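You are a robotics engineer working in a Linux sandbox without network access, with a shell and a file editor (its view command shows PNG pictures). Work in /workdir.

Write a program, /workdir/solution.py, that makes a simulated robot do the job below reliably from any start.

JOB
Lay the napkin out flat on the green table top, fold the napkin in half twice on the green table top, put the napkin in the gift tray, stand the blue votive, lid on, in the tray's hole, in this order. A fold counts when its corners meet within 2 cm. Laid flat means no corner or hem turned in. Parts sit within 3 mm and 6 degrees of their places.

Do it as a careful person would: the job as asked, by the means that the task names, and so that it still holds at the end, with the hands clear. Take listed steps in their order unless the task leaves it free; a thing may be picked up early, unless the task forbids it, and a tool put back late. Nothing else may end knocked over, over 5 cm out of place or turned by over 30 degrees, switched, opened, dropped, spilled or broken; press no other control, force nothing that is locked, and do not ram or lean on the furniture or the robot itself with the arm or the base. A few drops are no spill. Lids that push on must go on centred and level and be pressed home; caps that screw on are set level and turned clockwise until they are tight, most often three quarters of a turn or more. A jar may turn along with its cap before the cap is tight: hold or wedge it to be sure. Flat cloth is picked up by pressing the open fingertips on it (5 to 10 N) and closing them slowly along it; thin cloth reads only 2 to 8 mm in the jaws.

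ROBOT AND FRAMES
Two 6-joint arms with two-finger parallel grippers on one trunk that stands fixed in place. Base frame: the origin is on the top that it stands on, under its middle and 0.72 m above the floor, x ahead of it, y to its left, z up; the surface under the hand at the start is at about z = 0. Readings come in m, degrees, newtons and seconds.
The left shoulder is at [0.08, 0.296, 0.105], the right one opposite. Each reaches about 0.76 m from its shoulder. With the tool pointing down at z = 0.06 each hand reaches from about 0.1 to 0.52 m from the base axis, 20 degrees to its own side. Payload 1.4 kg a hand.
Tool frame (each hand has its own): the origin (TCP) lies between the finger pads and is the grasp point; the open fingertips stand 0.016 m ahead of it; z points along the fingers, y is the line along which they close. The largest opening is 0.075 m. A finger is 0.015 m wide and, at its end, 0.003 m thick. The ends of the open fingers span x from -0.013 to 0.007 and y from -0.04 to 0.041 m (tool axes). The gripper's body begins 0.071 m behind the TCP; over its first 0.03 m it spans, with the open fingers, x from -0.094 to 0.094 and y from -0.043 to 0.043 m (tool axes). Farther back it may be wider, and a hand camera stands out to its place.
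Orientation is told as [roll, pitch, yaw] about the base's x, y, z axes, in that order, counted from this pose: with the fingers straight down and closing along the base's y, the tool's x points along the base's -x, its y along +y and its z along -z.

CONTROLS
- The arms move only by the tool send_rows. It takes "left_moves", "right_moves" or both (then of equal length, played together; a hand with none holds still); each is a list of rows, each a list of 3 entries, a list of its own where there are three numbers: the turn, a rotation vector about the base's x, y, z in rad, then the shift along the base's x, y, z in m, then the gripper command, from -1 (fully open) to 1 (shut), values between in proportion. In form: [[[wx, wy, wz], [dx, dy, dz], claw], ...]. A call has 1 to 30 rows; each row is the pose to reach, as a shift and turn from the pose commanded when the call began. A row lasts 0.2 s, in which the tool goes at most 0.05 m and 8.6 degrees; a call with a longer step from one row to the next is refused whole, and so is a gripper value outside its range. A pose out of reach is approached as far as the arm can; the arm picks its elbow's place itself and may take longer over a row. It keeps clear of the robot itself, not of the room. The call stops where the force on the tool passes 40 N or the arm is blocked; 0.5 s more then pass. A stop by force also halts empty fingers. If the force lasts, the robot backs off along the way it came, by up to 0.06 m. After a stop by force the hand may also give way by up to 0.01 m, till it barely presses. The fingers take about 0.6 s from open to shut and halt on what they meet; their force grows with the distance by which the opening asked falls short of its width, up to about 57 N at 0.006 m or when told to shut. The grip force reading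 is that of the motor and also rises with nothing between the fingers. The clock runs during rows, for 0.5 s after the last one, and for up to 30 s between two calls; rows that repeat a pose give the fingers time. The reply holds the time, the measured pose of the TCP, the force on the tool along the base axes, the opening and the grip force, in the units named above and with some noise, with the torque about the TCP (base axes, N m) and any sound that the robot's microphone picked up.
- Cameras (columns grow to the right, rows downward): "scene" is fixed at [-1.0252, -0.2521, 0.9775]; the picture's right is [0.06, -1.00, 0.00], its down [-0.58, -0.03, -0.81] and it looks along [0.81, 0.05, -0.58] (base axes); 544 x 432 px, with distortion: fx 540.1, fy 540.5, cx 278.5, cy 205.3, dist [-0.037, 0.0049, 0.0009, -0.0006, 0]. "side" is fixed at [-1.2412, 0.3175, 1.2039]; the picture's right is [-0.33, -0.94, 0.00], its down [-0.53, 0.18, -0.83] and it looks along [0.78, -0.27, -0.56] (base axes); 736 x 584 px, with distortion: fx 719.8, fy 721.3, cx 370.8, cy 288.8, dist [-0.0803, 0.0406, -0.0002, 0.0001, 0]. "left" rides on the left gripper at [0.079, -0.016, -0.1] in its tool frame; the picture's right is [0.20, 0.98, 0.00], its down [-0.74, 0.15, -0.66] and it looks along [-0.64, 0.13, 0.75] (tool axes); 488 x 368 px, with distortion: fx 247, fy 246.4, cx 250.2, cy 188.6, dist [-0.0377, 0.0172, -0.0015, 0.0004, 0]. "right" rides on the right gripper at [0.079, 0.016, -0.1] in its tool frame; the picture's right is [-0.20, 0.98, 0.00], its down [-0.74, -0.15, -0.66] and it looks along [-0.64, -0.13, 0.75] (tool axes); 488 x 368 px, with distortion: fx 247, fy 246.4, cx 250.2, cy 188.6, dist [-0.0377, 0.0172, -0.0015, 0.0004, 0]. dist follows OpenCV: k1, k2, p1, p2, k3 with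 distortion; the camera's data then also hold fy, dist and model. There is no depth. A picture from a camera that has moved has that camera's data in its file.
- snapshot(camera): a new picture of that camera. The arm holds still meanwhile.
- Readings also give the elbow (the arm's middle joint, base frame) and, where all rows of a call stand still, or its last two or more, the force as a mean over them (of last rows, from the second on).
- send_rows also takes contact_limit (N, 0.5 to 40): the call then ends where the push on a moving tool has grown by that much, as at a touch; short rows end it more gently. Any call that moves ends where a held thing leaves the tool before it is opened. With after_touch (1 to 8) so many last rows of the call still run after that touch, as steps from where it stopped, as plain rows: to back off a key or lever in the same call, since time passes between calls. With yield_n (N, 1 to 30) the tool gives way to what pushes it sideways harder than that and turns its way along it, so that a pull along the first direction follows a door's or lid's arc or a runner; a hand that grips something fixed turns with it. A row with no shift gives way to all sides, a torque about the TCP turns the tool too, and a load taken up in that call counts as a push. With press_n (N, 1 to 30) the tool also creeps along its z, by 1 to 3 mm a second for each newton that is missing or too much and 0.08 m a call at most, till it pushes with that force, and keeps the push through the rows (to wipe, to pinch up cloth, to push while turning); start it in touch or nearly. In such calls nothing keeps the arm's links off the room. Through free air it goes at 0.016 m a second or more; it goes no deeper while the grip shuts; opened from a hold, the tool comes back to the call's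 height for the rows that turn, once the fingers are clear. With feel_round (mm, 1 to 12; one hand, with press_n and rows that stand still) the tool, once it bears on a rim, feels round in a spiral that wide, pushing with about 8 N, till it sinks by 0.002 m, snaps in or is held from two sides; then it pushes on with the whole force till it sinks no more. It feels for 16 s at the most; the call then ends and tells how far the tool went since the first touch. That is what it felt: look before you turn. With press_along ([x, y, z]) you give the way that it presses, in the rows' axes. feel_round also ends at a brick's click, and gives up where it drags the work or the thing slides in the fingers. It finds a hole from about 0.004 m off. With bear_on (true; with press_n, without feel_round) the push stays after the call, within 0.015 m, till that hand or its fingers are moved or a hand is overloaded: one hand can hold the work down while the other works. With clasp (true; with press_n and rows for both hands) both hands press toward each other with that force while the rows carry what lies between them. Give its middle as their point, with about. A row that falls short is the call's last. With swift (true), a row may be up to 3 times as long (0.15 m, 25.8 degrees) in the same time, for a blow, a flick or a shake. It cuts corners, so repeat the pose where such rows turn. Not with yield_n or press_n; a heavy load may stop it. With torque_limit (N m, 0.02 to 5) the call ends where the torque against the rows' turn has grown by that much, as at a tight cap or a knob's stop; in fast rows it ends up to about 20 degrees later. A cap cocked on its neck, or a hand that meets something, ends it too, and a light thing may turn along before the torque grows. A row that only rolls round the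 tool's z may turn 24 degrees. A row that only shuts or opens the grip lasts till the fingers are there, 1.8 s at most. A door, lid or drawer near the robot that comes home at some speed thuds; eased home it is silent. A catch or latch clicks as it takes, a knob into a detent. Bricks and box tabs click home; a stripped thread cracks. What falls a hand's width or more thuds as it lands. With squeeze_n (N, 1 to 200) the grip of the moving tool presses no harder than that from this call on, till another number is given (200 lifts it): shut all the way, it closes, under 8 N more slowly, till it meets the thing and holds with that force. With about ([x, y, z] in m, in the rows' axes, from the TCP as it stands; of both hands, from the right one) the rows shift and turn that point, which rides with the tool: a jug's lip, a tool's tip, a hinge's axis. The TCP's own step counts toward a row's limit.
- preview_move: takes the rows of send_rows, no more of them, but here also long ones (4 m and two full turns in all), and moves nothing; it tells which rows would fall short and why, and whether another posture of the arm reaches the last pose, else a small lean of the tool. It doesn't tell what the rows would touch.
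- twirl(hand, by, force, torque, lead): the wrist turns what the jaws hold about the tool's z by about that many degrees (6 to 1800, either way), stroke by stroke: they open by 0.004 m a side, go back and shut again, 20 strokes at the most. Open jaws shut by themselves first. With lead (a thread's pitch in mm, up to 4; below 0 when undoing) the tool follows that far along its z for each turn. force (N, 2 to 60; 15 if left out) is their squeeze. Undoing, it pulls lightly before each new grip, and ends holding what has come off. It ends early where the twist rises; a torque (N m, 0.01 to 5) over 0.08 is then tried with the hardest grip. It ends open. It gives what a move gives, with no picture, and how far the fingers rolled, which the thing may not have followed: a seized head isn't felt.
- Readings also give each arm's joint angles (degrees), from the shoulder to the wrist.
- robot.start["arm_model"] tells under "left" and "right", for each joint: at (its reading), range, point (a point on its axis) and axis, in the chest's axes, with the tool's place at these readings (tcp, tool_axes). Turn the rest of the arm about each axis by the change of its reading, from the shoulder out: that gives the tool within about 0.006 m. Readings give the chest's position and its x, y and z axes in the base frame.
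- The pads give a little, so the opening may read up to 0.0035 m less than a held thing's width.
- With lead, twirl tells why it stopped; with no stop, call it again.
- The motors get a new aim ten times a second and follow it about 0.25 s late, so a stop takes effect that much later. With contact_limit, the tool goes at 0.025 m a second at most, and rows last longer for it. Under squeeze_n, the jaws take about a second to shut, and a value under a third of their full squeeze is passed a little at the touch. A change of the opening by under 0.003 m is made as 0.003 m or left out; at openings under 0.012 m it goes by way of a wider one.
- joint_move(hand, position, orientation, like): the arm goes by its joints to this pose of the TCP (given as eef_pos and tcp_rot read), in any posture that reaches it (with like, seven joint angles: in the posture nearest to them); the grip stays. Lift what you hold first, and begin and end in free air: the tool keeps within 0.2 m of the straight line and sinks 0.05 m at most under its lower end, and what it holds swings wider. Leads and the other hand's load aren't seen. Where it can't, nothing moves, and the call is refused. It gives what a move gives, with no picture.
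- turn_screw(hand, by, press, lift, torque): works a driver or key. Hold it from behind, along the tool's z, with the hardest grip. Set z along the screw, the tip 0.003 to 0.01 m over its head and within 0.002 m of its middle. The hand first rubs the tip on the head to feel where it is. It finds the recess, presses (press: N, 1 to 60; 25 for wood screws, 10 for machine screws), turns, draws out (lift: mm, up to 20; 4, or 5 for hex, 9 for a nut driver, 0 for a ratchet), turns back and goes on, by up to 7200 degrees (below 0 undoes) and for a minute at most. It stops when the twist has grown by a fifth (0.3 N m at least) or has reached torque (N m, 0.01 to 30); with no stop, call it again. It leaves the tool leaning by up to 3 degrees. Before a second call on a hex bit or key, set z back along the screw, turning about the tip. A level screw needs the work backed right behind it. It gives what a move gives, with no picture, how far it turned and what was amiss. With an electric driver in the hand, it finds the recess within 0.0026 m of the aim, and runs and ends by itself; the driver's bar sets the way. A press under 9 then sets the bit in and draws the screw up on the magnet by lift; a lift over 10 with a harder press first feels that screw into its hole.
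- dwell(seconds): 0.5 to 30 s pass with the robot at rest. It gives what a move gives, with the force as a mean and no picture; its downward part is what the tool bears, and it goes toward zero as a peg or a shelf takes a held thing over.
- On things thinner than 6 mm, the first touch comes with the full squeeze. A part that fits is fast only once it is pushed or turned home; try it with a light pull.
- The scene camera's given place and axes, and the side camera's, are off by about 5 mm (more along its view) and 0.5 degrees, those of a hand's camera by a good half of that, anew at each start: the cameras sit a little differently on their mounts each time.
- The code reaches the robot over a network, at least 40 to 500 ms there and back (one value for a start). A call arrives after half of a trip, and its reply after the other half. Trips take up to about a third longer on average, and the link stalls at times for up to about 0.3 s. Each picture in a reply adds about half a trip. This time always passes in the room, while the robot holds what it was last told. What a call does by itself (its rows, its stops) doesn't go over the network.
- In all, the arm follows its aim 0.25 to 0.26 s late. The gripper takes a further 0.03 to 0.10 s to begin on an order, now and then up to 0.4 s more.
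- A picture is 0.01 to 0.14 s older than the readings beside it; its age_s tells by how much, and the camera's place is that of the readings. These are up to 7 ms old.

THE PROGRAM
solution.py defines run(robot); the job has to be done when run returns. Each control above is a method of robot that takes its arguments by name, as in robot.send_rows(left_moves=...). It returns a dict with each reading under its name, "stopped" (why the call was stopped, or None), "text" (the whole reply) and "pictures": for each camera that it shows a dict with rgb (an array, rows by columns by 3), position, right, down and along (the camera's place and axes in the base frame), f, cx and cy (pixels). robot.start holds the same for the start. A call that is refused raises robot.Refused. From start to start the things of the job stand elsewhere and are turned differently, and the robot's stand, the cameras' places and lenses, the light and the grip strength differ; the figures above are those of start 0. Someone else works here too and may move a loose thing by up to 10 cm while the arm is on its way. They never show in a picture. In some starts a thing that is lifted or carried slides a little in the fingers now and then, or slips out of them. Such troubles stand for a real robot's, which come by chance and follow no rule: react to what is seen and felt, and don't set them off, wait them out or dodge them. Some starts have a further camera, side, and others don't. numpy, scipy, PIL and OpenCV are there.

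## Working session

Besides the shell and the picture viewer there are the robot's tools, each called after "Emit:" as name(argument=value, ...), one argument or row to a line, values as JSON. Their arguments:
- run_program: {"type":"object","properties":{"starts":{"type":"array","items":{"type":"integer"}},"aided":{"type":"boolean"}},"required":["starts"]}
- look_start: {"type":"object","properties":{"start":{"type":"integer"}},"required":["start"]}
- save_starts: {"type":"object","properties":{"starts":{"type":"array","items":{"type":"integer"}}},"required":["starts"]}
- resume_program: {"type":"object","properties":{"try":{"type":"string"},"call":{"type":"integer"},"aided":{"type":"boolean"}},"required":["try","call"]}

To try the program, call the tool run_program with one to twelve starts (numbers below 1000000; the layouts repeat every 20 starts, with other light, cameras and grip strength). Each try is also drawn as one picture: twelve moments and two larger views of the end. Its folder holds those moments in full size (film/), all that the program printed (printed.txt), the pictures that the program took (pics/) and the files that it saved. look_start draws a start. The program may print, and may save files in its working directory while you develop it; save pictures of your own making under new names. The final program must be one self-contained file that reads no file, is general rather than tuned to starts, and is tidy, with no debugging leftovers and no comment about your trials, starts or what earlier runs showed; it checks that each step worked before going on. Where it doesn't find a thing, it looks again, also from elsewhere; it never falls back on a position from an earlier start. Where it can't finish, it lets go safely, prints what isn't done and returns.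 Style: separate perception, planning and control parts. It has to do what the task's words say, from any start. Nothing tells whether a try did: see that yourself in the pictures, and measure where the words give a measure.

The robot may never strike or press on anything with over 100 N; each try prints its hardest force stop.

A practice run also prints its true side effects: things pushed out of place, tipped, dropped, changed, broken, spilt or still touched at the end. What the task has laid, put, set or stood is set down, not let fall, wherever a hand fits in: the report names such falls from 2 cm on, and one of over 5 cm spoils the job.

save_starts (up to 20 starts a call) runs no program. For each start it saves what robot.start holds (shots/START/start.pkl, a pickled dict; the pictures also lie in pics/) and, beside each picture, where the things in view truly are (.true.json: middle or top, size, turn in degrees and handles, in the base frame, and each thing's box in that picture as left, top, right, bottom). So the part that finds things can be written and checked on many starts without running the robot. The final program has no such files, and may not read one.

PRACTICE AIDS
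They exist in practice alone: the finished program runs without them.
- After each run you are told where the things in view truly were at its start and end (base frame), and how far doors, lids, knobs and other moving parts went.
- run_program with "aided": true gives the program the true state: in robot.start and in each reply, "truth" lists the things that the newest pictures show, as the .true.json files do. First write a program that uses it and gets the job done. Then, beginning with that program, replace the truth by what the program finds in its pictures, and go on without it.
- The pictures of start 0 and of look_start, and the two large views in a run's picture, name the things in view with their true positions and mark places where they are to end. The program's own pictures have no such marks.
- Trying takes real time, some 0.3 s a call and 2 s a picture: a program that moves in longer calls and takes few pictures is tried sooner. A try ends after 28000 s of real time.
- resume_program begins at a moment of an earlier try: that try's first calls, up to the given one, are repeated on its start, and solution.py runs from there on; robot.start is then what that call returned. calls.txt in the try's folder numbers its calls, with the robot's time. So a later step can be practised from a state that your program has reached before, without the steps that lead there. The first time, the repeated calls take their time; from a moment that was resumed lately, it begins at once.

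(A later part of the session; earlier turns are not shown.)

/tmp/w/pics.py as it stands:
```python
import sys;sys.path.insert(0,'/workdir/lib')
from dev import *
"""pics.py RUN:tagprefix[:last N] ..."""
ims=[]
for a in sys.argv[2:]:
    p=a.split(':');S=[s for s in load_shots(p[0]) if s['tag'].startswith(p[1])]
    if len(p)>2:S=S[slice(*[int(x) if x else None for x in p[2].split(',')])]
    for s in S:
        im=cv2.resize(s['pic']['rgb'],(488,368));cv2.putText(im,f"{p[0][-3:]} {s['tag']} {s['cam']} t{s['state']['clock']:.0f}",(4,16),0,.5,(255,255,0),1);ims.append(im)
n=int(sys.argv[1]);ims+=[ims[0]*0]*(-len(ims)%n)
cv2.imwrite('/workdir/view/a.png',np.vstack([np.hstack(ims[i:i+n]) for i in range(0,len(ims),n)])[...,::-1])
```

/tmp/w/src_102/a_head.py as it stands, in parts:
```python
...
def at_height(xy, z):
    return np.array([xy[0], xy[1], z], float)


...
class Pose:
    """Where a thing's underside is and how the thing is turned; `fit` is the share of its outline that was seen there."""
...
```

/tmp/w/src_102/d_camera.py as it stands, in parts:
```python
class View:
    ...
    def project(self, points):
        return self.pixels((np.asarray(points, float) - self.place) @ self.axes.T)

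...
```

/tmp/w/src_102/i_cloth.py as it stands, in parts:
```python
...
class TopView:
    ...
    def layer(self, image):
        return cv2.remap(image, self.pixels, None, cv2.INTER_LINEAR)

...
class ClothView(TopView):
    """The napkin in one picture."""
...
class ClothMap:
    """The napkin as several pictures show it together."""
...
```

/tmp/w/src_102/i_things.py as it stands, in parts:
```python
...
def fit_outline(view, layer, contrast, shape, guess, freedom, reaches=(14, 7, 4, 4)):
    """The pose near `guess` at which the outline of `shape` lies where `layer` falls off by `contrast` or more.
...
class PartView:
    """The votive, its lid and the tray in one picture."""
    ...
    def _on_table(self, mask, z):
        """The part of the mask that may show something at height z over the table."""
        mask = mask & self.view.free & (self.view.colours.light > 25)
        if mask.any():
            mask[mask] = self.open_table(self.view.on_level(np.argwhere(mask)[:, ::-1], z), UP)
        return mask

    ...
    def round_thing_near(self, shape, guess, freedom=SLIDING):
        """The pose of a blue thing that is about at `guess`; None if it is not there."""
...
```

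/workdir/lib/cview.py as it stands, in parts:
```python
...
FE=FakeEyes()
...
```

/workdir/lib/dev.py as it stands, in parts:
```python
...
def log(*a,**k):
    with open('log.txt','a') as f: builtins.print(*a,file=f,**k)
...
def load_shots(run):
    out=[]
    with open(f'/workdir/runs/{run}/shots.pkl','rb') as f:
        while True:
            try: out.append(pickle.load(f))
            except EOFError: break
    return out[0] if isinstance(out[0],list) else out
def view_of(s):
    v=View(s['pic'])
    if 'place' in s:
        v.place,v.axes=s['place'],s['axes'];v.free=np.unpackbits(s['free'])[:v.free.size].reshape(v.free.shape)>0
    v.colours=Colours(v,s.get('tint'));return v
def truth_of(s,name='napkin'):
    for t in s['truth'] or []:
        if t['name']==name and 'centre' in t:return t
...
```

```bash
cd /workdir; python lib/brief.py 102_start18[5789] | cut -c1-210
```

```text
== start185HARD True; 
 s0 t4 0.22 [103 237 75 231] 0.21 | pp pr 0.53 w 0 tr -1 c 1.78 
 s1 t47 0.45 [133 333 153 299] 0.43 | CC pr 1.67 w 1 tr 1 c 0.24 !other arm travel: ['left', 'right'] fell short; no hover; 
 s2 t65 0.45 [133 334 150 300] 0.43 | CC pr 0.47 w 1 tr 1 c 0.24 
 s3 t103 0.98 [311 309 300 301] 0.96 | DONE 1 t103 #42 0.96 gaps [302, 303] spread 440 moved left; fold done False t110 #44; 
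 s4 t132 0.98 [317 309 308 302] 0.96 | fold done True t156 #63; 
 s5 t167 0.50 [158 316 156 315] 0.51 | MEET 1 t174 #71 neat True seen [11, 11] true [11, 12] z [1, 1, 2, 3] o; DONE 2 t174 #71 0.51 gaps [11, 12] spread 320 fold done True t216 #87; 
 s6 t229 0.27 [161 165 154 155] 0.26 | MEET 2 t233 #94 neat True seen [36] true 32 z [6, 8, 9, 1] ok False; STREAK right; streak done True t256 #102; 
 s7 t264 0.31 [141 298 148 188] 0.3 | pp pr 0.55 w 0 tr -1 c 1.64 
 s8 t305 0.36 [148 292 189 178] 0.36 | GATHER right [249, -141] [-54, -9] t327 #130; 
 s9 t343 0.38 [158 319 199 169] 0.37 | Cp pr 0.83 w 0 tr -1 c 4.06 
 s10 t385 0.40 [157 283 175 194] 0.4 | pp pr 0.53 w 0 tr -1 c 2.89 
 s11 t430 0.37 [115 288 293 386] 0.36 | CC pr 0.39 w 0 tr 1 c 0.96 
 s12 t475 0.78 [269 278 309 251] 0.78 | CC pr 1.64 w 1 tr 2 c 0.94 
 s13 t522 0.55 [182 271 210 307] 0.54 | CC pr 0.60 w 1 tr 1 c 0.82 
 s14 t563 0.98 [306 309 310 304] 0.94 | FLAWS [([73, 135], 13), ([67, -169], 7)]; moved left; WIPE left [105, 102] 32 lean -8 t572 #221; !robot's body WIPE left [93, -131] 32 lean -8 t585 #227; 
 s15 t595 0.96 [296 306 304 303] 0.94 | DONE 1 t595 #232 0.94 gaps [303, 280] spread 423 moved left; fold done False t602 #234; 
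 s16 t616 0.94 [296 305 312 304] 0.94 | MEET 1 t616 #242 neat False seen [] true [303, 280] z [10, 1, 1, 13] o; CC pr 1.33 w 1 tr 1 c 0.67 
 s17 t650 0.97 [302 301 309 305] 0.96 | DONE 1 t650 #256 0.96 gaps [300, 303] spread 434 moved left; fold done False t658 #258; 
 s18 t669 0.94 [294 304 307 306] 0.96 | MEET 1 t669 #264 neat False seen [] true [300, 303] z [8, 1, 1, 13] ok; GATHER right [241, -129] [-55, 1] t688 #271; 
 s19 t700 0.89 [259 307 309 305] 0.9 | CC pr 1.08 w 1 tr 1 c 2.26 
 s20 t744 0.91 [301 311 315 265] 0.9 | GATHER right [249, -126] [-55, 4] t767 #301; 
 s21 t777 0.89 [274 302 314 278] 0.86 | CC pr 1.48 w 1 tr 1 c 2.47 
 s22 t822 0.96 [308 314 301 297] 0.95 | FLAWS [([48, -143], 13), ([353, -187], 10), ([373, 127], 6)]; WIPE right [84, -114] 32 lean -8 t841 #328; WIPE right [324, -151] 32 lean -38 t854 #334; 
 s23 t868 0.97 [312 307 302 303] 0.95 | UNFINISHED the napkin would not come right; found votive t884 #346 [12, -487, 1] tip [-13, -517, 132] 0.0729 lid [; found lid t888 #349 [31, -640, 0] tip [-14, -490, 128]
== start187HARD True; 
 s0 t5 0.26 [112 235 87 257] 0.23 | pp pr 0.53 w 0 tr -1 c 1.99 
 s1 t47 0.44 [129 293 150 307] 0.4 | pp pr 0.51 w 0 tr -1 c 2.29 
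 s2 t85 0.72 [210 311 227 307] 0.69 | pp pr 0.28 w 0 tr -1 c 2.06 
 s3 t126 0.44 [228 343 119 198] 0.43 | GATHER left [234, 152] [-55, -4] t140 #59; 
 s4 t154 0.45 [226 342 128 194] 0.43 | CC pr 0.71 w 1 tr 1 c 1.79 
 s5 t196 0.46 [262 138 285 328] 0.41 | pp pr 0.50 w 0 tr -1 c 1.93 
 s6 t236 0.56 [249 376 161 216] 0.53 | pp pr 0.41 w 0 tr -1 c 2.42 
 s7 t275 0.45 [193 410 233 259] 0.42 | GATHER left [235, 170] [-52, -16] t295 #123; 
 s8 t310 0.44 [245 411 235 79] 0.42 | CC pr 0.58 w 0 tr 1 c 2.96 
 s9 t350 0.69 [310 222 260 266] 0.66 | CC pr 2.20 w 1 tr 2 c 0.46 
 s10 t388 0.63 [180 319 202 314] 0.61 | CC pr 1.00 w 1 tr 1 c 0.22 
 s11 t428 1.00 [303 320 305 313] 0.95 | FLAWS [([376, 150], 15)]; WIPE left [348, 109] 36 lean -45 t443 #184; 
 s12 t452 0.99 [296 311 308 311] 0.95 | GATHER right [239, -149] [-55, 0] t471 #196; 
 s13 t486 0.97 [289 321 308 308] 0.93 | CC pr 1.37 w 1 tr 1 c 2.95 !the force on the tool passed its limit at 46 N ( travel: ['left', 'right'] stopped in row 30 (left hand): the force on ; no hover; 
 s14 t510 0.97 [283 321 307 310] 0.93 | FLAWS [([386, 137], 11)]; GATHER left [254, 123] [-55, 4] t530 #218; 
 s15 t546 0.94 [292 315 288 311] 0.91 | CC pr 0.99 w 1 tr 1 c 3.08 
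 s16 t588 0.97 [298 313 289 319] 0.91 | FLAWS [([82, 158], 2)]; WIPE left [115, 126] 32 lean 0 t606 #248; 
 s17 t613 0.95 [296 307 288 312] 0.91 | CC pr 1.77 w 1 tr 2 c 0.25 
 s18 t653 0.65 [198 322 205 297] 0.6 | FLAWS [([99, 113], 17)]; WIPE left [142, 81] 40 lean 0 t665 #275; 
 s19 t676 0.65 [203 322 200 305] 0.62 | CC pr 0.91 w 1 tr 1 c 0.33 
 s20 t716 1.00 [316 318 303 308] 0.94 | FLAWS [([345, 179], 9)]; WIPE left [316, 143] 32 lean -31 t734 #303; 
 s21 t743 0.99 [314 309 308 307] 0.94 | CC pr 1.30 w 1 tr 2 c 0.24 
 s22 t780 0.66 [199 320 195 311] 0.62 | CC pr 0.92 w 1 tr 1 c 0.24 
 s23 t817 1.03 [316 316 305 320] 0.97 | DONE 1 t817 #340 0.97 gaps [300, 315] spread 438 fold done True t839 #350; 
 s24 t846 0.53 [158 317 159 321] 0.51 | MEET 1 t852 #358 neat True seen [4, 7] true [9, 6] z [5, 1, 14, 8] ok ; DONE 2 t852 #358 0.51 gaps [9, 6] spread 313 !the held thing left the tool; the commanded pose fol
 s25 t902 0.28 [163 173 153 164] 0.27 | MEET 2 t905 #382 neat True seen [14] true 24 z [3, 2, 1, 8] ok True; DONE 3 t905 #382 0.27 gaps [18, 6] spread 24 found tray t912 #385 [210, -671, 0] tip [137, -588, 200]
== start188HARD True; 
 s0 t4 0.31 [114 211 159 272] 0.29 | pp pr 0.53 w 0 tr -1 c 1.82 
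 s1 t42 0.41 [183 361 154 235] 0.39 | pp pr 0.53 w 0 tr -1 c 3.32 
 s2 t80 0.50 [203 270 164 326] 0.48 | CC pr 1.57 w 1 tr 1 c 0.22 
 s3 t115 0.99 [307 301 310 315] 0.96 | DONE 1 t115 #52 0.96 gaps [295, 311] spread 443 fold done True t136 #62; 
 s4 t144 0.52 [152 317 152 313] 0.51 | MEET 1 t148 #70 neat True seen [5, 11] true [20, 8] z [1, 3, 4, 1] ok ; DONE 2 t148 #70 0.51 gaps [20, 8] spread 321 fold done True t195 #86; 
 s5 t205 0.29 [157 182 154 163] 0.27 | MEET 2 t205 #91 neat False seen [] true 40 z [3, 2, 5, 2] ok False; STREAK right; streak done True t226 #99; 
 s6 t234 0.46 [186 261 231 292] 0.44 | CC pr 0.83 w 0 tr -1 c 3.42 El 
 s7 t277 0.85 [303 268 305 279] 0.81 | GATHER left [229, 118] [-54, 8] t291 #131; 
 s8 t299 0.82 [314 262 268 282] 0.77 | CC pr 1.32 w 1 tr 1 c 2.09 
 s9 t337 0.89 [292 319 269 313] 0.83 | CC pr 0.83 w 0 tr 1 c 0.85 
 s10 t379 0.86 [310 295 311 256] 0.82 | CC pr 2.25 w 1 tr 2 c 0.58 
 s11 t419 0.61 [225 350 189 264] 0.57 | CC pr 1.00 w 1 tr 1 c 0.95 
 s12 t459 0.80 [309 235 308 255] 0.75 | CC pr 2.25 w 1 tr 2 c 1.19 
 s13 t496 0.53 [194 241 205 248] 0.49 | FLAWS [([116, -149], 1)]; WIPE right [148, -116] 32 lean 0 t515 #229; 
 s14 t521 0.53 [194 256 210 242] 0.5 | CC pr 0.64 w 1 tr 1 c 0.60 
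 s15 t554 0.88 [310 282 306 267] 0.84 | GATHER left [217, 94] [-55, -2] t570 #255; 
 s16 t584 0.86 [318 292 285 268] 0.82 | CC pr 1.08 w 1 tr 1 c 1.66 
 s17 t621 1.00 [313 311 308 317] 0.94 | FLAWS [([394, -110], 20)]; CC pr 2.25 w 1 tr 2 c 0.28 
 s18 t658 0.69 [209 333 210 307] 0.64 | FLAWS [([93, 155], 4), ([89, -138], 1)]; WIPE left [125, 122] 32 lean 0 t670 #299; WIPE right [128, -114] 32 lean 0 t688 #305; 
 s19 t696 0.68 [205 329 209 311] 0.63 | CC pr 0.65 w 1 tr 1 c 0.44 
 s20 t733 0.99 [298 312 314 311] 0.93 | FLAWS [([370, 140], 13), ([66, -165], 9)]; WIPE left [337, 108] 32 lean -45 t747 #332; WIPE right [91, -126] 32 lean -8 t761 #338; 
 s21 t771 0.98 [300 309 312 306] 0.92 | GATHER left [254, 106] [-55, -2] t786 #350; 
 s22 t801 0.94 [313 310 271 309] 0.87 | CC pr 1.51 w 1 tr 1 c 2.42 
 s23 t836 1.03 [310 315 313 320] 0.96 | FLAWS [([385, -142], 19)]; UNFINISHED the napkin would not come right; found votive t848 #377 [2, -560, 4] tip [51, -539, 123] 0.0749 lid [19; found lid t851 #380 [16, -6
== start189HARD False; 
 s0 t10 0.23 [98 225 80 269] 0.23 | pp pr 0.53 w 0 tr -1 c 1.93 
 s1 t60 0.27 [67 273 100 289] 0.27 | pp pr 0.55 w 0 tr -1 c 2.96 
 s2 t100 0.44 [203 377 173 225] 0.43 | CC pr 0.73 w 1 tr 1 c 0.68 
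 s3 t146 0.51 [279 306 278 294] 0.51 | CC pr 1.39 w 1 tr 1 c 1.43 
 s4 t194 0.95 [315 305 308 282] 0.93 | GATHER right [244, -91] [-54, 8] t215 #77; 
 s5 t225 0.94 [303 306 307 285] 0.92 | CC pr 1.63 w 1 tr 1 c 3.34 Er 
 s6 t286 0.98 [308 305 304 303] 0.96 | FLAWS [([377, 151], 8)]; WIPE left [361, 109] 32 lean -45 t303 #109; 
 s7 t316 0.98 [307 305 309 303] 0.95 | CC pr 2.12 w 1 tr 2 c 0.30 
 s8 t358 0.66 [199 311 209 305] 0.64 | CC pr 1.00 w 1 tr 1 c 0.31 
 s9 t401 1.00 [309 308 311 310] 0.98 | DONE 1 t401 #146 0.98 gaps [307, 311] spread 445 fold done True t427 #156; 
 s10 t438 0.51 [153 308 155 310] 0.49 | MEET 1 t441 #164 neat True seen [14, 1] true [12, 7] z [1, 3, 6, 4] ok; DONE 2 t441 #164 0.49 gaps [12, 7] spread 319 !the held thing left the tool; the commanded pose fo
 s11 t510 0.32 [220 230 152 158] 0.31 | MEET 2 t510 #186 neat False seen [] true 107 z [1, 4, 6, 1] ok False; CC pr 0.53 w 0 tr -1 c 3.22 
 s12 t553 0.29 [134 244 138 174] 0.28 | pp pr 0.52 w 0 tr -1 c 1.84 
 s13 t603 0.49 [182 309 163 243] 0.48 | CC pr 0.86 w 1 tr 1 c 0.25 
 s14 t648 0.57 [257 311 238 248] 0.57 | CC pr 0.72 w 0 tr 1 c 0.74 
 s15 t697 0.36 [200 143 214 329] 0.37 | CC pr 1.02 w 1 tr -1 c 3.24 
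 s16 t746 0.77 [251 253 298 300] 0.74 | CC pr 1.47 w 1 tr 1 c 0.37 
 s17 t789 0.87 [224 300 319 323] 0.84 | CC pr 2.25 w 1 tr 2 c 0.31 
 s18 t834 0.54 [142 376 274 420] 0.52 | UNFINISHED the napkin would not come right; UNFINISHED the votive was not found; END 0 t875 #312; 
```

```bash
cd /workdir; cat > /tmp/w/mid.py <<'EOF'
import sys;sys.path.insert(0,'/workdir/lib')
from dev import *
import re
for st in (186,187,190,191,192,194,195):
    L=open(f'/workdir/runs/102_start{st}/log.txt').read();t0=float(re.findall(r'DELIVER t(\d+)',L)[0]);t1=float(re.findall(r'in tray True t(\d+)',L)[0])
    print('==',st)
    for s in load_shots(f'102_start{st}'):
        t=s['state']['clock'];T=truth_of(s)
        if t0<t<t1+1 and T:
            Q=np.array(T['own_corners']);print(round(t),s['cam'],(1000*Q).round().astype(int).tolist(),round(1000*cdist(Q,Q).max()),'tcp',(1000*np.array(s['state']['right_eef_pos'])).round(),s['state']['right_opening'],s['state']['right_gripper_force'])
EOF
python /tmp/w/mid.py; cat runs/101_start166/log.txt | cut -c1-200 | tail -12; cat runs/100_start166/log.txt | cut -c1-200 | tail -12; for r in 097 098 099; do echo $r; cat runs/${r}_start166/log.txt | cut -c1-160 | tail -8; grep -nE "press|opening|OPENING|INSET" runs/${r}_start166/solution.py | head -5 | cut -c1-200; done
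```

```text
== 186
483 right [[261, -4, 30], [287, -18, 1], [284, -33, 1], [265, -9, 12]] 47 tcp [240.   7.  91.] 0.075 0.1
494 scene [[282, -396, 91], [310, -407, 20], [298, -414, 23], [295, -399, 46]] 77 tcp [ 286. -402.   49.] 0.0032 59.9
510 right [[156, -762, 47], [147, -776, 7], [131, -765, 10], [153, -759, 15]] 45 tcp [ 122. -655.  326.] 0.075 0.1
== 187
920 right [[267, -49, 3], [249, -47, 2], [265, -31, 1], [270, -35, 8]] 25 tcp [218.   3.  83.] 0.0749 0.1
931 scene [[291, -417, 23], [282, -409, 21], [299, -400, 13], [301, -415, 29]] 22 tcp [ 282. -406.   51.] 0.0032 58.6
947 right [[128, -756, 9], [140, -739, 6], [158, -743, 6], [137, -762, 13]] 33 tcp [  88. -690.  295.] 0.0749 0.0
== 190
744 right [[286, -23, 1], [285, -20, 3], [279, -20, 16], [277, -21, 1]] 17 tcp [238.   8.  93.] 0.0747 0.1
755 scene [[301, -398, 11], [305, -407, 17], [298, -413, 26], [299, -395, 6]] 27 tcp [ 287. -395.   47.] 0.0033 56.4
770 right [[134, -770, 6], [136, -772, 10], [140, -768, 23], [193, -722, 6]] 76 tcp [ 186. -593.  250.] 0.0751 0.0
== 191
289 right [[279, -30, 1], [275, -30, 2], [286, -34, 1], [282, -30, 3]] 12 tcp [235.  19.  86.] 0.0745 0.0
300 scene [[296, -408, 15], [293, -407, 17], [300, -411, 17], [298, -407, 22]] 8 tcp [ 281. -411.   53.] 0.0037 50.2
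316 right [[139, -765, 6], [137, -762, 7], [133, -773, 6], [138, -768, 11]] 12 tcp [  94. -680.  311.] 0.075 0.0
== 192
915 right [[273, -3, 1], [269, -30, 7], [284, -32, 4], [283, -23, 7]] 31 tcp [233.   7.  85.] 0.0751 0.0
926 scene [[303, -398, 19], [285, -409, 16], [290, -415, 13], [296, -416, 18]] 22 tcp [ 282. -399.   47.] 0.0046 12.7
943 right [[143, -764, 6], [127, -748, 10], [118, -761, 11], [127, -768, 16]] 26 tcp [ 120. -637.  332.] 0.0745 0.1
== 194
317 right [[270, -24, 2], [276, -30, 2], [277, -27, 10], [267, -45, 12]] 23 tcp [226.   9.  85.] 0.0749 0.1
328 scene [[302, -403, 26], [304, -410, 14], [299, -412, 26], [286, -415, 19]] 21 tcp [ 280. -407.   50.] 0.0038 58.9
343 right [[149, -756, 7], [138, -762, 9], [136, -765, 10], [126, -750, 9]] 24 tcp [  92. -667.  328.] 0.0749 0.1
== 195
333 right [[273, -19, 25], [271, -20, 1], [268, -28, 3], [275, -27, 6]] 24 tcp [236.   7.  90.] 0.0751 0.1
344 scene [[291, -415, 35], [299, -407, 13], [294, -412, 16], [301, -418, 16]] 25 tcp [ 285. -397.   46.] 0.0031 58.1
360 right [[134, -771, 21], [144, -754, 7], [138, -750, 8], [134, -761, 8]] 25 tcp [ 129. -653.  300.] 0.0745 0.1
   found tray t208 #10 [207, -674, 1] tip [128, -704, 288] 0.0752 lid [14, -653, 15] 0 dle [27, -549, 27] 0
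   found tray t173 #3 [208, -675, 2] tip [186, -651, 217] 0.0752 lid [14, -653, 15] 0 dle [27, -549, 27] 0
DELIVER t173 #3
   down r miss [0.6, -0.2, 0.9] lead [-1, 0] tilt -0.1
   pinch r t185 #8 [234, 0] lean 0 yaw 46 tip [255, -25, 3] 0.0032 tilt 1.5 OK
 deliver done True t200 #16
   found tray t206 #18 [208, -675, 1] tip [117, -664, 326] 0.0748 lid [14, -653, 15] 0 dle [27, -549, 27] 0
097
VARIANT 0
   down r miss [-0.1, 0.4, 2.0] lead [-2, 0] tilt -0.2
7:        print('TR',tag,'spread',spread_of(Q),mm(Q-m.tip(Rr)[0]),'z',mm(m.tip(Rr)[0][2]),m.reply['right_opening']);return spread_of(Q)
15:        H.press({Rr:[Move(a+at_height(g,0)*s*s1,opening=op*(1-s*s1)) for s in(.5,1.)]},force,least_rows=rows,**o)
098
VARIANT 1
   down r miss [-0.7, 0.3, 1.4] lead [-2, 0] tilt -0.0
7:        print('TR',tag,'spread',spread_of(Q),mm(Q-m.tip(Rr)[0]),'z',mm(m.tip(Rr)[0][2]),m.reply['right_opening']);return spread_of(Q)
15:        H.press({Rr:[Move(a+at_height(g,0)*s*s1,opening=op*(1-s*s1)) for s in(.5,1.)]},force,least_rows=rows,**o)
099
VARIANT 2
   down r miss [-0.5, 0.5, 1.2] lead [-2, 0] tilt -0.3
   down r miss [0.3, 0.5, -1.5] lead [-1, 1] tilt -0.2
7:        print('TR',tag,'spread',spread_of(Q),mm(Q-m.tip(Rr)[0]),'z',mm(m.tip(Rr)[0][2]),m.reply['right_opening']);return spread_of(Q)
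15:        H.press({Rr:[Move(a+at_height(g,0)*s*s1,opening=op*(1-s*s1)) for s in(.5,1.)]},force,least_rows=rows,**o)
```

```bash
cd /workdir; for r in 099 100 101; do echo $r; cut -c1-200 runs/${r}_start166/printed.txt | tail -14; done; sed -n 1,40p runs/101_start166/solution.py | cut -c1-220; cat src/c_motion.py
```

```text
099
TR pinched spread 16 [[22, -17, -3], [19, -24, -2], [24, -24, 8], [14, -11, 11]] z 4 0.0032
TR lifted spread 20 [[21, 2, -32], [17, -9, -34], [27, -17, -16], [18, -13, -6]] z 75 0.0032
100
[ 0.208 -0.675  0.002] [-0.005  1.   ]
TR pinched t185 #9 spread 11 [[15, -2, -3], [11, -11, -2], [18, -11, -1], [15, -1, -1]] tip [255, -25, 3] 0.0032
TR approached t190 #11 spread 13 [[6, -2, -11], [3, -15, -11], [8, -15, -11], [8, -9, -5]] tip [291, -400, 12] 0.0032
TR entered t196 #13 spread 32 [[22, 7, -7], [9, 16, -7], [11, 5, -7], [-4, -12, -6]] tip [151, -769, 12] 0.0032
TR released t200 #16 spread 64 [[34, 17, -8], [22, 28, -9], [21, 17, -9], [-23, -12, -8]] tip [172, -749, 14] 0.0748
TR tray t206 #19 spread 65 [[91, -67, -320], [79, -56, -320], [78, -68, -320], [33, -96, -320]] tip [115, -665, 326] 0.0748
101
TR approached t191 #2 spread 10 [[11, -8, -14], [2, -12, -19], [6, -11, -18], [7, -8, -7]] tip [295, -402, 33] 0.0032
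TR over t197 #4 spread 11 [[-2, -11, -20], [-11, -4, -23], [-6, -7, -20], [-3, -10, -10]] tip [134, -790, 38] 0.0032
TR entered t198 #6 spread 13 [[-12, -16, -4], [-22, -11, -4], [-15, -15, -3], [-9, -11, 2]] tip [149, -778, 10] 0.0032
TR released t202 #8 spread 14 [[-30, -17, -8], [-39, -8, -6], [-38, -13, -3], [-25, -9, -3]] tip [174, -752, 14] 0.0748
TR tray t208 #11 spread 14 [[15, -66, -283], [6, -57, -281], [7, -62, -278], [20, -58, -279]] tip [128, -703, 289] 0.0752
import sys; sys.path.insert(0,'/workdir/lib')
from x import *
def run(robot):
    J=setup(robot,resume='095_start166');J.diagnose=False;m=J.motion;e=J.eyes;H=J.hands
    def tr(tag,cam=Rr):
        e.tag=tag;e.picture(cam);Q=np.array(J.K['kin']['own_corners']);e.tag='close'
        print('TR',tag,J.clock(),'spread',spread_of(Q),mm(Q-m.tip(Rr)[0]),'tip',mm(m.tip(Rr)[0]),m.reply['right_opening']);return spread_of(Q)
    c=saved_map(J,'095_start166','s1').quadrangle();J.tray=Pose([.208,-.675,.002],turn(UP*R(90.3)))
    d=Delivery(m.arms[Rr],c)
    m.go({Rr:d.approach(J.tray)},speed=.12,rest=1);tr('approached')
    E=d.entry(J.tray);m.go({Rr:E[:-2]},speed=.12);tr('over');m.go({Rr:E[-2:]},speed=.12);tr('entered')
    H.unpinch({Rr:d.release(J.tray)},wider=0.);tr('released');J.find_tray();tr('tray')
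class Move:
    """A goal for one hand: fingertip place, tool axes and opening; what is left out stays."""

    def __init__(self, point=None, axes=None, opening=None):
        self.point = None if point is None else np.asarray(point, float)
        self.axes, self.opening = axes, opening

    @classmethod
    def easy(cls, arm, point, yaw):
        """A move to the point with a yaw as near to that one as the wrist allows."""
        point = np.array(point, float)
        facing = arm.facing(point)
        return cls(point, arm.easy_axes(point, facing + np.clip(wrap(yaw - facing), -1.9, 1.9)))


class Motion:
    """Turns goals into rows, sends them and keeps track of what is commanded."""

    ROW_SHIFT, ROW_TURN, CALL_ROWS = 0.046, np.radians(8.2), 30
    SWIFT = 0.25        # above this speed, rows are three times as long

    def __init__(self, robot, model):
        self.robot = robot
        self.reply = robot.start
        chest = np.array(robot.start["chest position"])
        self.arms = {h: Arm(model[h], chest) for h in HANDS}
        self.commanded = {h: self.read_joints(h) for h in HANDS}
        self.opening = {h: FULL_OPENING for h in HANDS}

    def reading(self, hand, name):
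        return np.array(self.reply[f"{hand}_{name}"], float)

    def read_joints(self, hand):
        """The joint readings, refined by the TCP's reading, which has the finer steps."""
        chain = self.arms[hand].chain
        q = np.radians(self.reading(hand, "joint angles")[JOINTS])
        position, _, points, spins, _ = chain.state(q)
        J = np.cross(spins, position - points).T
        return q + J.T @ np.linalg.solve(J @ J.T + 0.005 * np.eye(3), self.reading(hand, "eef_pos") - position)

    def joints(self, hand):
        return self.read_joints(hand) + self.arms[hand].offset

    def aimed_joints(self, hand):
        return self.commanded[hand] + self.arms[hand].offset

    def tip(self, hand):
        return self.arms[hand].tip(self.joints(hand))

    def aim(self, hand):
        return self.arms[hand].tip(self.aimed_joints(hand))

    def balls(self, hand):
        return self.arms[hand].balls(self.aimed_joints(hand))

    def plan(self, goals, speed=0.18, least_rows=1, start=None):
        """Rows (true joint angles, opening) for each hand along straight legs through its goals,
        and the worst miss on the way. The speed may be given for each leg."""
        goals = {h: g if isinstance(g, list) else [g] for h, g in goals.items()}
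        latest = {h: self.aimed_joints(h) for h in HANDS} | (start or {})
        paths = {h: [(latest[h], self.opening[h])] for h in goals}
        wanted = {h: self.arms[h].tip(latest[h]) for h in goals}
        worst = 0.0
        for leg, pace in enumerate(np.broadcast_to(speed, max(len(g) for g in goals.values()))):
            legs, count, stride = {}, least_rows, 3 if pace > self.SWIFT else 1
            for hand, moves in goals.items():
                move = moves[leg] if leg < len(moves) else Move()
                point, axes = wanted[hand]
                end = (point if move.point is None else move.point, axes if move.axes is None else move.axes)
                axes_at, angle = self._swing(self.arms[hand], point, axes, *end)
                opening = paths[hand][-1][1]
                legs[hand] = (point, end[0], axes_at, opening, opening if move.opening is None else move.opening)
                count = max(count, np.linalg.norm(end[0] - point) / (0.2 * pace), 1.05 * angle / (stride * self.ROW_TURN))
                wanted[hand] = end
            count, steps = int(np.ceil(count - 1e-6)), 2 * stride - 1       # long rows are solved in several steps
            for step in range(1, count * steps + 1):
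                row, share = {}, step / (count * steps)
                for hand, (a, b, axes_at, open_a, open_b) in legs.items():
                    neighbour = self.arms[OTHER[hand]].balls(latest[OTHER[hand]])
                    latest[hand], miss = self.arms[hand].follow(a + (b - a) * share, axes_at(share), latest[hand], neighbour)
                    row[hand] = (latest[hand], open_a + (open_b - open_a) * share)
                    worst = max(worst, miss)
                if step % steps == 0:
                    self._append(paths, row, stride)
        return {h: p[1:] for h, p in paths.items()}, worst

    @staticmethod
    def _swing(arm, start, start_axes, end, end_axes):
        """The tool's axes along a leg, turning the way that the wrist's roll allows, and the angle."""
        def split(point, axes):
            tilt = unit(np.cross(-UP, axes[:, 2])) * np.arccos(np.clip(-axes[2, 2], -1, 1))
            facing = arm.facing(point)
            return tilt, facing + wrap(yaw_of(axes) - facing)
        (tilt_a, yaw_a), (tilt_b, yaw_b) = split(start, start_axes), split(end, end_axes)

        def axes_at(share):
            return turn(tilt_a + (tilt_b - tilt_a) * share) @ tool_axes(yaw_a + (yaw_b - yaw_a) * share)
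        return axes_at, float(np.hypot(np.linalg.norm(tilt_b - tilt_a), yaw_b - yaw_a))

    def _append(self, paths, row, stride=1):
        """Adds a row, in as many parts as the limits on one step ask for."""
        for parts in range(1, 200):
            shares = np.linspace(0, 1, parts + 1)
            steps = {h: np.array([paths[h][-1][0] + (q - paths[h][-1][0]) * s for s in shares]) for h, (q, _) in row.items()}
            poses = [self.arms[h].read_pose(steps[h]) for h in row]
            if all(np.linalg.norm(np.diff(p, axis=0), axis=1).max() <= stride * self.ROW_SHIFT
                   and np.linalg.norm(turn_vector(r[1:] @ np.swapaxes(r[:-1], 1, 2)), axis=1).max() <= stride * self.ROW_TURN
                   for p, r in poses):
                break
        for hand, (_, opening) in row.items():
            before = paths[hand][-1][1]
            paths[hand] += list(zip(steps[hand][1:], before + (opening - before) * shares[1:]))

    def play(self, paths, rest=0, slack=0.018, **options):
        """Sends the rows; returns why they were stopped, or None. The tools may end `slack` off their aims."""
        paths = {h: p + [p[-1]] * rest for h, p in paths.items()}
        for first in range(0, len(next(iter(paths.values()))), self.CALL_ROWS):
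            rows, part = {}, {h: p[first:first + self.CALL_ROWS] for h, p in paths.items()}
            for hand, path in part.items():
                arm = self.arms[hand]
                p0, r0 = arm.chain.pose(self.commanded[hand])
                poses = [(*arm.read_pose(q), opening) for q, opening in path]
                rows[f"{hand}_moves"] = [[turn_vector(r @ r0.T).tolist(), (p - p0).tolist(), claw_for(opening)]
                                         for p, r, opening in poses]
            self.reply = self.robot.send_rows(**rows, **options)
            stopped = self.reply["stopped"]
            for hand, path in part.items():
                self.commanded[hand] = path[-1][0] - self.arms[hand].offset
                self.opening[hand] = path[-1][1]
                if "press_n" not in options and not stopped and self._astray(hand) > slack:
                    stopped = "fell short"
                if self.reply["stopped"] or "out of reach" in self.reply["text"]:
                    self.commanded[hand] = self.read_joints(hand)
                elif "press_n" in options:
                    self._keep_height(hand)
            if stopped:
                return stopped
        return None

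    def _keep_height(self, hand):
        """A press leaves the command at the height where the tool has come to bear."""
        arm, (point, axes) = self.arms[hand], self.aim(hand)
        q = arm.follow(at_height(point, self.tip(hand)[0][2]), axes, self.aimed_joints(hand), None)[0]
        self.commanded[hand] = q - arm.offset

    def _astray(self, hand):
        (point, axes), (aim, aim_axes) = self.tip(hand), self.aim(hand)
        return max(np.linalg.norm(point - aim), 0.18 * np.linalg.norm(turn_vector(axes @ aim_axes.T)))

    def leading(self, hand, point, axes):
        """A move that brings the hand there although its soft joints lag as they do now."""
        (tip, tip_axes), (aim, aim_axes) = self.tip(hand), self.aim(hand)
        return Move(point + at_height(aim - tip, 0.0), aim_axes @ tip_axes.T @ axes)

    def go(self, goals, speed=0.18, least_rows=1, **options):
        """Moves the fingertips along straight legs."""
        paths, miss = self.plan(goals, speed, least_rows)
        if np.max(speed) > self.SWIFT:
            options["swift"] = True
        return "out of reach" if miss > options.get("slack", 0.015) else self.play(paths, **options)

    def travel(self, postures, opening=None, floor=0.085):
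        """Moves hands through free air to postures, by a new way if they are held up. Returns why they did not get there."""
        for berths in ((0.035, 0.012), (0.05, 0.035, 0.012)):
            stopped = self._travel(postures, opening, floor, berths)
            self.commanded.update({h: self.read_joints(h) for h in postures if self._astray(h) > 0.006})
            if stopped != "fell short":
                break
        return stopped

    def _travel(self, postures, opening, floor, berths):
        """The hands rise first if they are low, and move at the same time where that is safe."""
        low = {h: self.arms[h].off_foot(self.aim(h)[0]) for h in postures if self.aim(h)[0][2] < floor}
        rises = {h: [Move(point + UP * 0.008), Move(at_height(point, floor + 0.01))] for h, point in low.items()}
        rises = rises and self.plan(rises, speed=0.22)[0]
        latest = {h: rises[h][-1][0] if h in rises else self.aimed_joints(h) for h in HANDS}
        for berth, order in itertools.product(berths, itertools.permutations(postures)):
            paths = self._in_turn(order, dict(latest), postures, opening, floor, berth)
            if paths:
                break
        else:
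            return "no way"
        if len(paths) == 2:
            (first, lead), (second, follow) = paths.items()
            for delay in range(0, len(lead) + 2, 2):
                paths = self._padded({first: lead, second: follow[:1] * delay + follow})
                q, others = (np.array([row[0] for row in paths[h]]) for h in (first, second))
                room = self.arms[first].room_beside(q, self.arms[second].balls(others))
                if room.min() > min(room[0], room[-1], berth) - 0.003:
                    break
        count = len(next(iter(rises.values()), []))
        return self.play({h: rises.get(h, path[:1] * count) + path[1:] for h, path in paths.items()}, rest=1)

    def _in_turn(self, order, latest, postures, opening, floor, berth):
        """The rows by which the hands reach their postures one after the other; None if there is no way."""
        paths = {h: [(latest[h], self.opening[h])] for h in order}
        for hand in order:
            neighbour = self.arms[OTHER[hand]].balls(latest[OTHER[hand]])
            route = self.arms[hand].route(latest[hand], postures[hand], neighbour, floor, berth)
            if route is None:
                return None
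            for via in route:
                self._append(paths, {hand: (via, self.opening[hand] if opening is None else opening)})
            latest[hand] = postures[hand]
        return paths

    @staticmethod
    def _padded(paths):
        count = max(len(path) for path in paths.values())
        return {h: path + path[-1:] * (count - len(path)) for h, path in paths.items()}
```

```bash
cd /workdir; grep -hE "took|seated|lowered" runs/102_start*/log.txt | cut -c1-150 | awk '/0\.05[0-9]/' ; cat > /tmp/w/tk.py <<'EOF'
import sys;sys.path.insert(0,'/workdir/lib')
from dev import *
for st in range(185,197):
    S=load_shots(f'102_start{st}');k=[s for s in S if s['tag']=='take'];l=[s for s in S if s['tag']=='lower']
    if k and st in(187,195):k=[s for s in k if s['state']['clock']<{187:1035,195:412}[st]]
    if k:print(st,k[-1]['state']['right_tcp_rot'],k[-1]['state']['right_eef_pos'],[ (s['state']['right_opening'],s['state']['right_gripper_force']) for s in l[-1:]],truth_of(k[-1],'votive candle'))
EOF
python /tmp/w/tk.py | cut -c1-330; python /tmp/w/pics.py 3 102_start195:take:-1, 102_start195:findt:-1, 102_start195:findv:2,4 102_start187:findv:3,4 102_start187:findt:-1,
```

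```text
   took t956 #376 [1, 0, 36] tip [10, -489, 37] 0.0532 lid [12, -486, 63] 0 dle [12, -487, 27] 0
   lowered t964 #382 ([1, 0, 35], [210, -569, 4]) tip [210, -571, 75] 0.0532 lid [209, -569, 103] 1 dle [210, -569, 67] 1
   seated t970 #384 (True, 1) tip [210, -570, 40] 0.0532 lid [209, -569, 103] 1 dle [210, -569, 67] 1
   took t592 #253 [-1, 0, 33] tip [22, -549, 36] 0.0526 lid [27, -548, 63] 0 dle [27, -548, 27] 0
   lowered t598 #259 ([-2, 0, 31], [209, -571, 4]) tip [206, -570, 71] 0.0526 lid [208, -569, 101] 1 dle [209, -568, 65] 1
   seated t604 #261 (True, 2) tip [206, -569, 38] 0.0526 lid [208, -569, 101] 1 dle [209, -568, 65] 1
   took t1034 #441 [-1, 0, 33] tip [49, -542, 33] 0.0533 lid [50, -542, 63] 0 dle [50, -542, 27] 0
   took t908 #407 [0, 0, 34] tip [3, -558, 38] 0.053 lid [4, -553, 63] 0 dle [4, -553, 27] 0
   lowered t912 #411 ([0, 0, 34], [212, -572, 5]) tip [211, -572, 77] 0.053 lid [209, -568, 104] 1 dle [210, -568, 68] 1
   seated t917 #413 (True, 1) tip [210, -572, 40] 0.053 lid [209, -568, 104] 1 dle [210, -568, 68] 1
   took t838 #374 [-1, 0, 34] tip [-3, -494, 41] 0.0533 lid [0, -494, 63] 0 dle [0, -494, 27] 0
   lowered t843 #378 ([-2, 0, 32], [208, -569, 6]) tip [205, -569, 75] 0.0533 lid [207, -566, 103] 2 dle [208, -567, 67] 2
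   seated t848 #380 (True, 2) tip [205, -569, 40] 0.0533 lid [207, -566, 103] 2 dle [208, -567, 67] 2
   took t388 #177 [1, 0, 34] tip [75, -477, 38] 0.0532 lid [76, -476, 63] 0 dle [76, -477, 27] 0
   lowered t393 #183 ([1, 0, 33], [210, -566, 6]) tip [210, -566, 74] 0.0532 lid [209, -567, 102] 0 dle [210, -568, 66] 0
   seated t399 #185 (True, 1) tip [211, -565, 40] 0.0532 lid [209, -567, 102] 0 dle [210, -568, 66] 0
   took t914 #364 [1, 0, 33] tip [37, -601, 36] 0.0527 lid [39, -598, 63] 0 dle [40, -599, 27] 0
   lowered t922 #370 ([0, -1, 31], [210, -568, 5]) tip [210, -568, 71] 0.0527 lid [209, -566, 102] 1 dle [210, -567, 66] 1
   seated t928 #372 (True, 1) tip [210, -567, 37] 0.0527 lid [209, -566, 102] 1 dle [210, -567, 66] 1
   took t407 #194 [0, 0, 34] tip [22, -567, 36] 0.0532 lid [25, -567, 63] 0 dle [26, -567, 27] 0
   lowered t412 #198 ([-1, 0, 32], [209, -568, 3]) tip [208, -567, 72] 0.0532 lid [207, -566, 103] 1 dle [208, -567, 67] 1
   seated t416 #200 (True, 1) tip [208, -567, 37] 0.0532 lid [207, -566, 103] 1 dle [208, -567, 67] 1
   took t411 #197 [-2, 0, 34] tip [31, -658, 36] 0.0529 lid [32, -661, 63] 0 dle [31, -661, 27] 0
   took t943 #387 [0, 0, 33] tip [16, -485, 35] 0.053 lid [18, -479, 63] 0 dle [18, -480, 27] 0
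   lowered t952 #395 ([0, 0, 31], [209, -574, 5]) tip [210, -573, 71] 0.053 lid [212, -568, 101] 3 dle [211, -568, 65] 3
   seated t958 #397 (True, 0) tip [208, -573, 36] 0.053 lid [212, -568, 101] 3 dle [211, -568, 65] 3
185 [-0.9, -0.5, -87.5] [0.0024, -0.4867, 0.0531] [(0.0532, 29.3)] {'name': 'votive candle', 'centre': [0.012, -0.487, 0.027], 'size': [0.054, 0.054, 0.054], 'yaw': -153.0, 'tilt': 0, 'foot_top_z': [0.0, 0.054]}
186 [-1.1, -1.7, -104.8] [0.0172, -0.5479, 0.0527] [(0.0526, 29.8)] {'name': 'votive candle', 'centre': [0.027, -0.548, 0.027], 'size': [0.054, 0.054, 0.054], 'yaw': 21.0, 'tilt': 0, 'foot_top_z': [0.0, 0.054]}
187 [-1.3, -3.1, -91.8] [0.0398, -0.5529, 0.0523] [(0.0072, 47.9)] {'name': 'votive candle', 'centre': [0.05, -0.542, 0.027], 'size': [0.054, 0.054, 0.054], 'yaw': -108.0, 'tilt': 0, 'foot_top_z': [0.0, 0.054]}
188 [-0.5, 0.5, -107.4] [0.0078, -0.549, 0.0541] [(0.053, 29.1)] {'name': 'votive candle', 'centre': [0.004, -0.553, 0.027], 'size': [0.054, 0.054, 0.054], 'yaw': 157.0, 'tilt': 0, 'foot_top_z': [0.0, 0.054]}
190 [-0.2, -0.7, -105.5] [0.0018, -0.4917, 0.0578] [(0.0533, 27.2)] {'name': 'votive candle', 'centre': [0.0, -0.494, 0.027], 'size': [0.054, 0.054, 0.054], 'yaw': -99.0, 'tilt': 0, 'foot_top_z': [0.0, 0.054]}
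191 [-3.4, -4.8, -74.2] [0.0521, -0.4966, 0.0547] [(0.0532, 30.0)] {'name': 'votive candle', 'centre': [0.076, -0.477, 0.027], 'size': [0.054, 0.054, 0.054], 'yaw': -94.0, 'tilt': 0, 'foot_top_z': [0.0, 0.054]}
193 [0.6, -4.4, -90.3] [0.026, -0.6166, 0.0556] [(0.0527, 29.3)] {'name': 'votive candle', 'centre': [0.04, -0.599, 0.027], 'size': [0.054, 0.054, 0.054], 'yaw': 57.0, 'tilt': 0, 'foot_top_z': [0.0, 0.054]}
194 [-0.9, -3.6, -103.1] [0.0075, -0.5729, 0.0548] [(0.0532, 29.1)] {'name': 'votive candle', 'centre': [0.026, -0.567, 0.027], 'size': [0.054, 0.054, 0.054], 'yaw': -104.0, 'tilt': 0, 'foot_top_z': [0.0, 0.054]}
195 [-0.9, 0.7, -90.4] [0.0375, -0.6518, 0.0566] [(0.0072, 30.0)] {'name': 'votive candle', 'centre': [0.031, -0.661, 0.027], 'size': [0.054, 0.054, 0.054], 'yaw': -30.0, 'tilt': 0, 'foot_top_z': [0.0, 0.054]}
196 [0.2, 0.8, -70.3] [0.0179, -0.4687, 0.0505] [(0.053, 29.8)] {'name': 'votive candle', 'centre': [0.018, -0.48, 0.027], 'size': [0.054, 0.054, 0.054], 'yaw': 77.0, 'tilt': 0, 'foot_top_z': [0.0, 0.054]}
```

View /workdir/view/a.png

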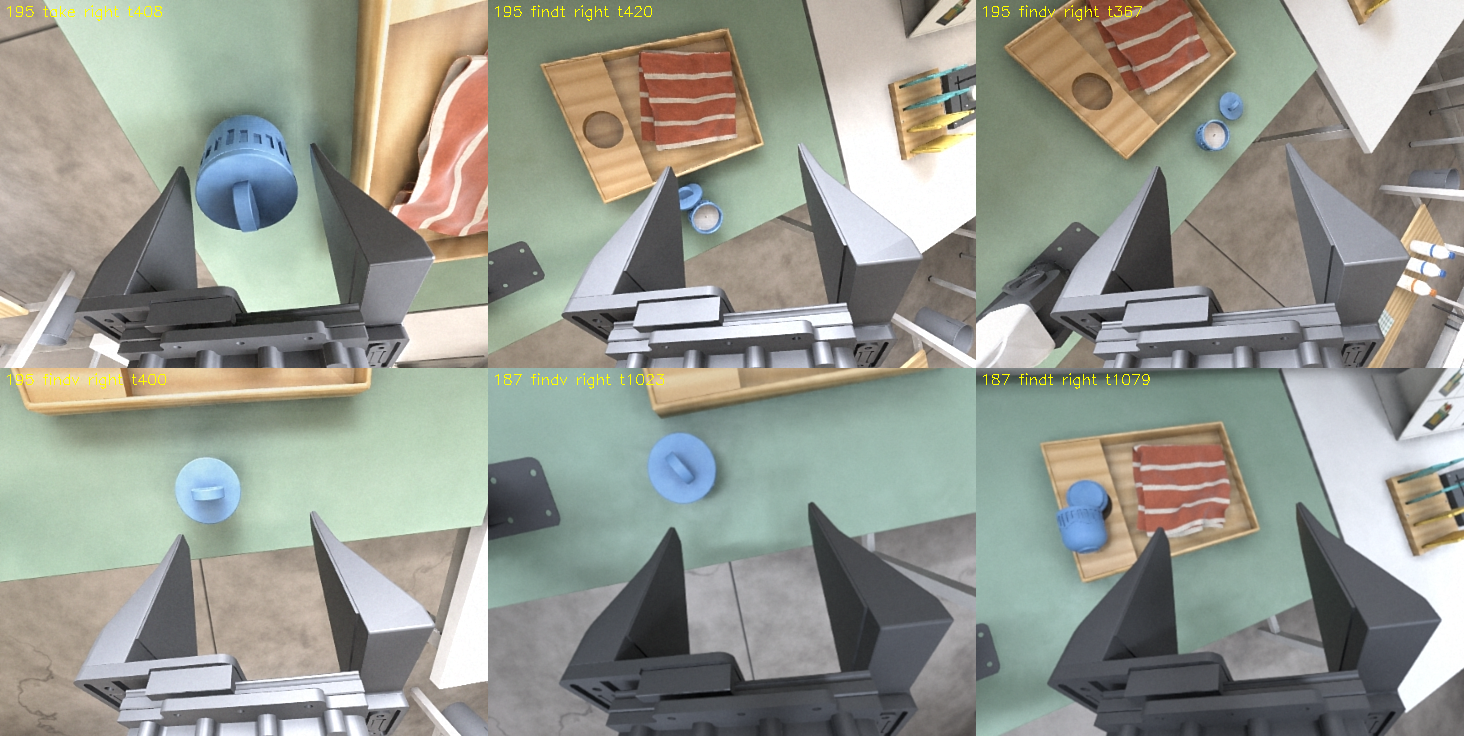

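```bash
cd /workdir; cat lib/cview.py | head -14; cat > /tmp/w/vd.py <<'EOF'
import sys;sys.path.insert(0,'/workdir/lib')
from dev import *
from cview import FE
ims=[]
for run,t in (('102_start192',950),('102_start192',946),('102_start189',845),('102_start189',852)):
    s=min([s for s in load_shots(run) if s['tag']=='findv'],key=lambda s:abs(s['state']['clock']-t));v=view_of(s);P=PartView(v,FE.open_table)
    T=truth_of(s,'votive candle');c=np.array(T['centre']);u=v.project(c).astype(int)
    m=P._on_table(P.blue>P.BLUE,.027);g=Pose(at_height(c,0));f=fit_outline(v,P.coolness,P.CONTRAST,VOTIVE,g,P.SLIDING)
    print(run,t,s['cam'],'fit',round(f.fit,2),f.place-g.place,P.round_thing_near(VOTIVE,g) is not None,ndimage.distance_transform_edt(ndimage.binary_fill_holes(ndimage.binary_opening(m)))[u[1]-20:u[1]+20,u[0]-20:u[0]+20].max())
    sl=np.s_[u[1]-40:u[1]+40,u[0]-40:u[0]+40]
    ims.append(np.vstack([cv2.resize(x[sl].astype(np.uint8),(320,320),interpolation=0) for x in (v.rgb,np.dstack([m*255,v.free*90,ndimage.binary_opening(m)*255]))]))
s=[s for s in load_shots('102_start185') if s['cam']=='left' and s['tag']=='close' and 595<s['state']['clock']<603][-1];v=view_of(s)
M=ClothMap([.2,0],(.26,.38),FE.open_table)
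for x in load_shots('102_start185'):
    if x['tag']=='s15':M.add(view_of(x))
seen=ClothView(v,M.centre,M.reach,FE.open_table);inside=cv2.distanceTransform(M.cloth.astype(np.uint8),cv2.DIST_L2,3)>8;steep=np.linalg.norm(seen.points-v.place,axis=-1)<1.7*v.place[2]
print((inside&steep&seen.table).sum());im=seen.layer(v.rgb).copy();im[inside&steep&seen.table]=[0,0,255];im[M.cloth&~ndimage.binary_erosion(M.cloth)]=0
ims+=[cv2.resize(im,(438,640)),cv2.resize(v.rgb,(848,640))]
cv2.imwrite('/workdir/view/a.png',np.hstack(ims)[...,::-1])
EOF
python /tmp/w/vd.py; grep -c "moved" runs/102_start*/log.txt | tr '\n' ' '
```

```text
from dev import *
from draw import sheet
class FakeEyes(Eyes):
    def __init__(s,dy=0):
        class Rb: start=S0
        s.motion=Motion(Rb,MODEL);s.calibration=type('K',(),dict(extent=np.array([-.052,.446,-1.005+dy,.366+dy])))
FE=FakeEyes()
def draw_cloth(cv,corners=(),T=None,sc=1.0,box=None,txt=True):
    im=cv.layer(cv.view.rgb).copy();im[~cv.seen]//=2
    im=cv2.resize(im,None,fx=sc,fy=sc,interpolation=cv2.INTER_CUBIC)
    im=np.ascontiguousarray(im.transpose(1,0,2)[::-1,::-1]);N=im.shape[0]
    def px(p): q=(np.asarray(p[:2])-cv.origin)/cv.CELL*sc;return (int(N-1-q[1]),int(N-1-q[0]))
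    for c in corners:
        col=(255,255,0) if c.score>.5 else (0,255,255) if c.score>.25 else (90,90,90)
102_start192 950 right fit 1.0 [-0.002 -0.005  0.001] True 3.1622776601683795
102_start192 946 scene fit 1.0 [ 0.005 -0.016  0.001] True 4.47213595499958
102_start189 845 scene fit 0.96 [-0.008 -0.     0.001] True 3.0
102_start189 852 right fit 0.0 [0. 0. 0.] False 2.23606797749979
1015
runs/102_start185/log.txt:4 runs/102_start186/log.txt:1 runs/102_start187/log.txt:0 runs/102_start188/log.txt:0 runs/102_start189/log.txt:0 runs/102_start190/log.txt:0 runs/102_start191/log.txt:0 runs/102_start192/log.txt:0 runs/102_start193/log.txt:1 runs/102_start194/log.txt:0 runs/102_start195/log.txt:1 runs/102_start196/log.txt:0 
```

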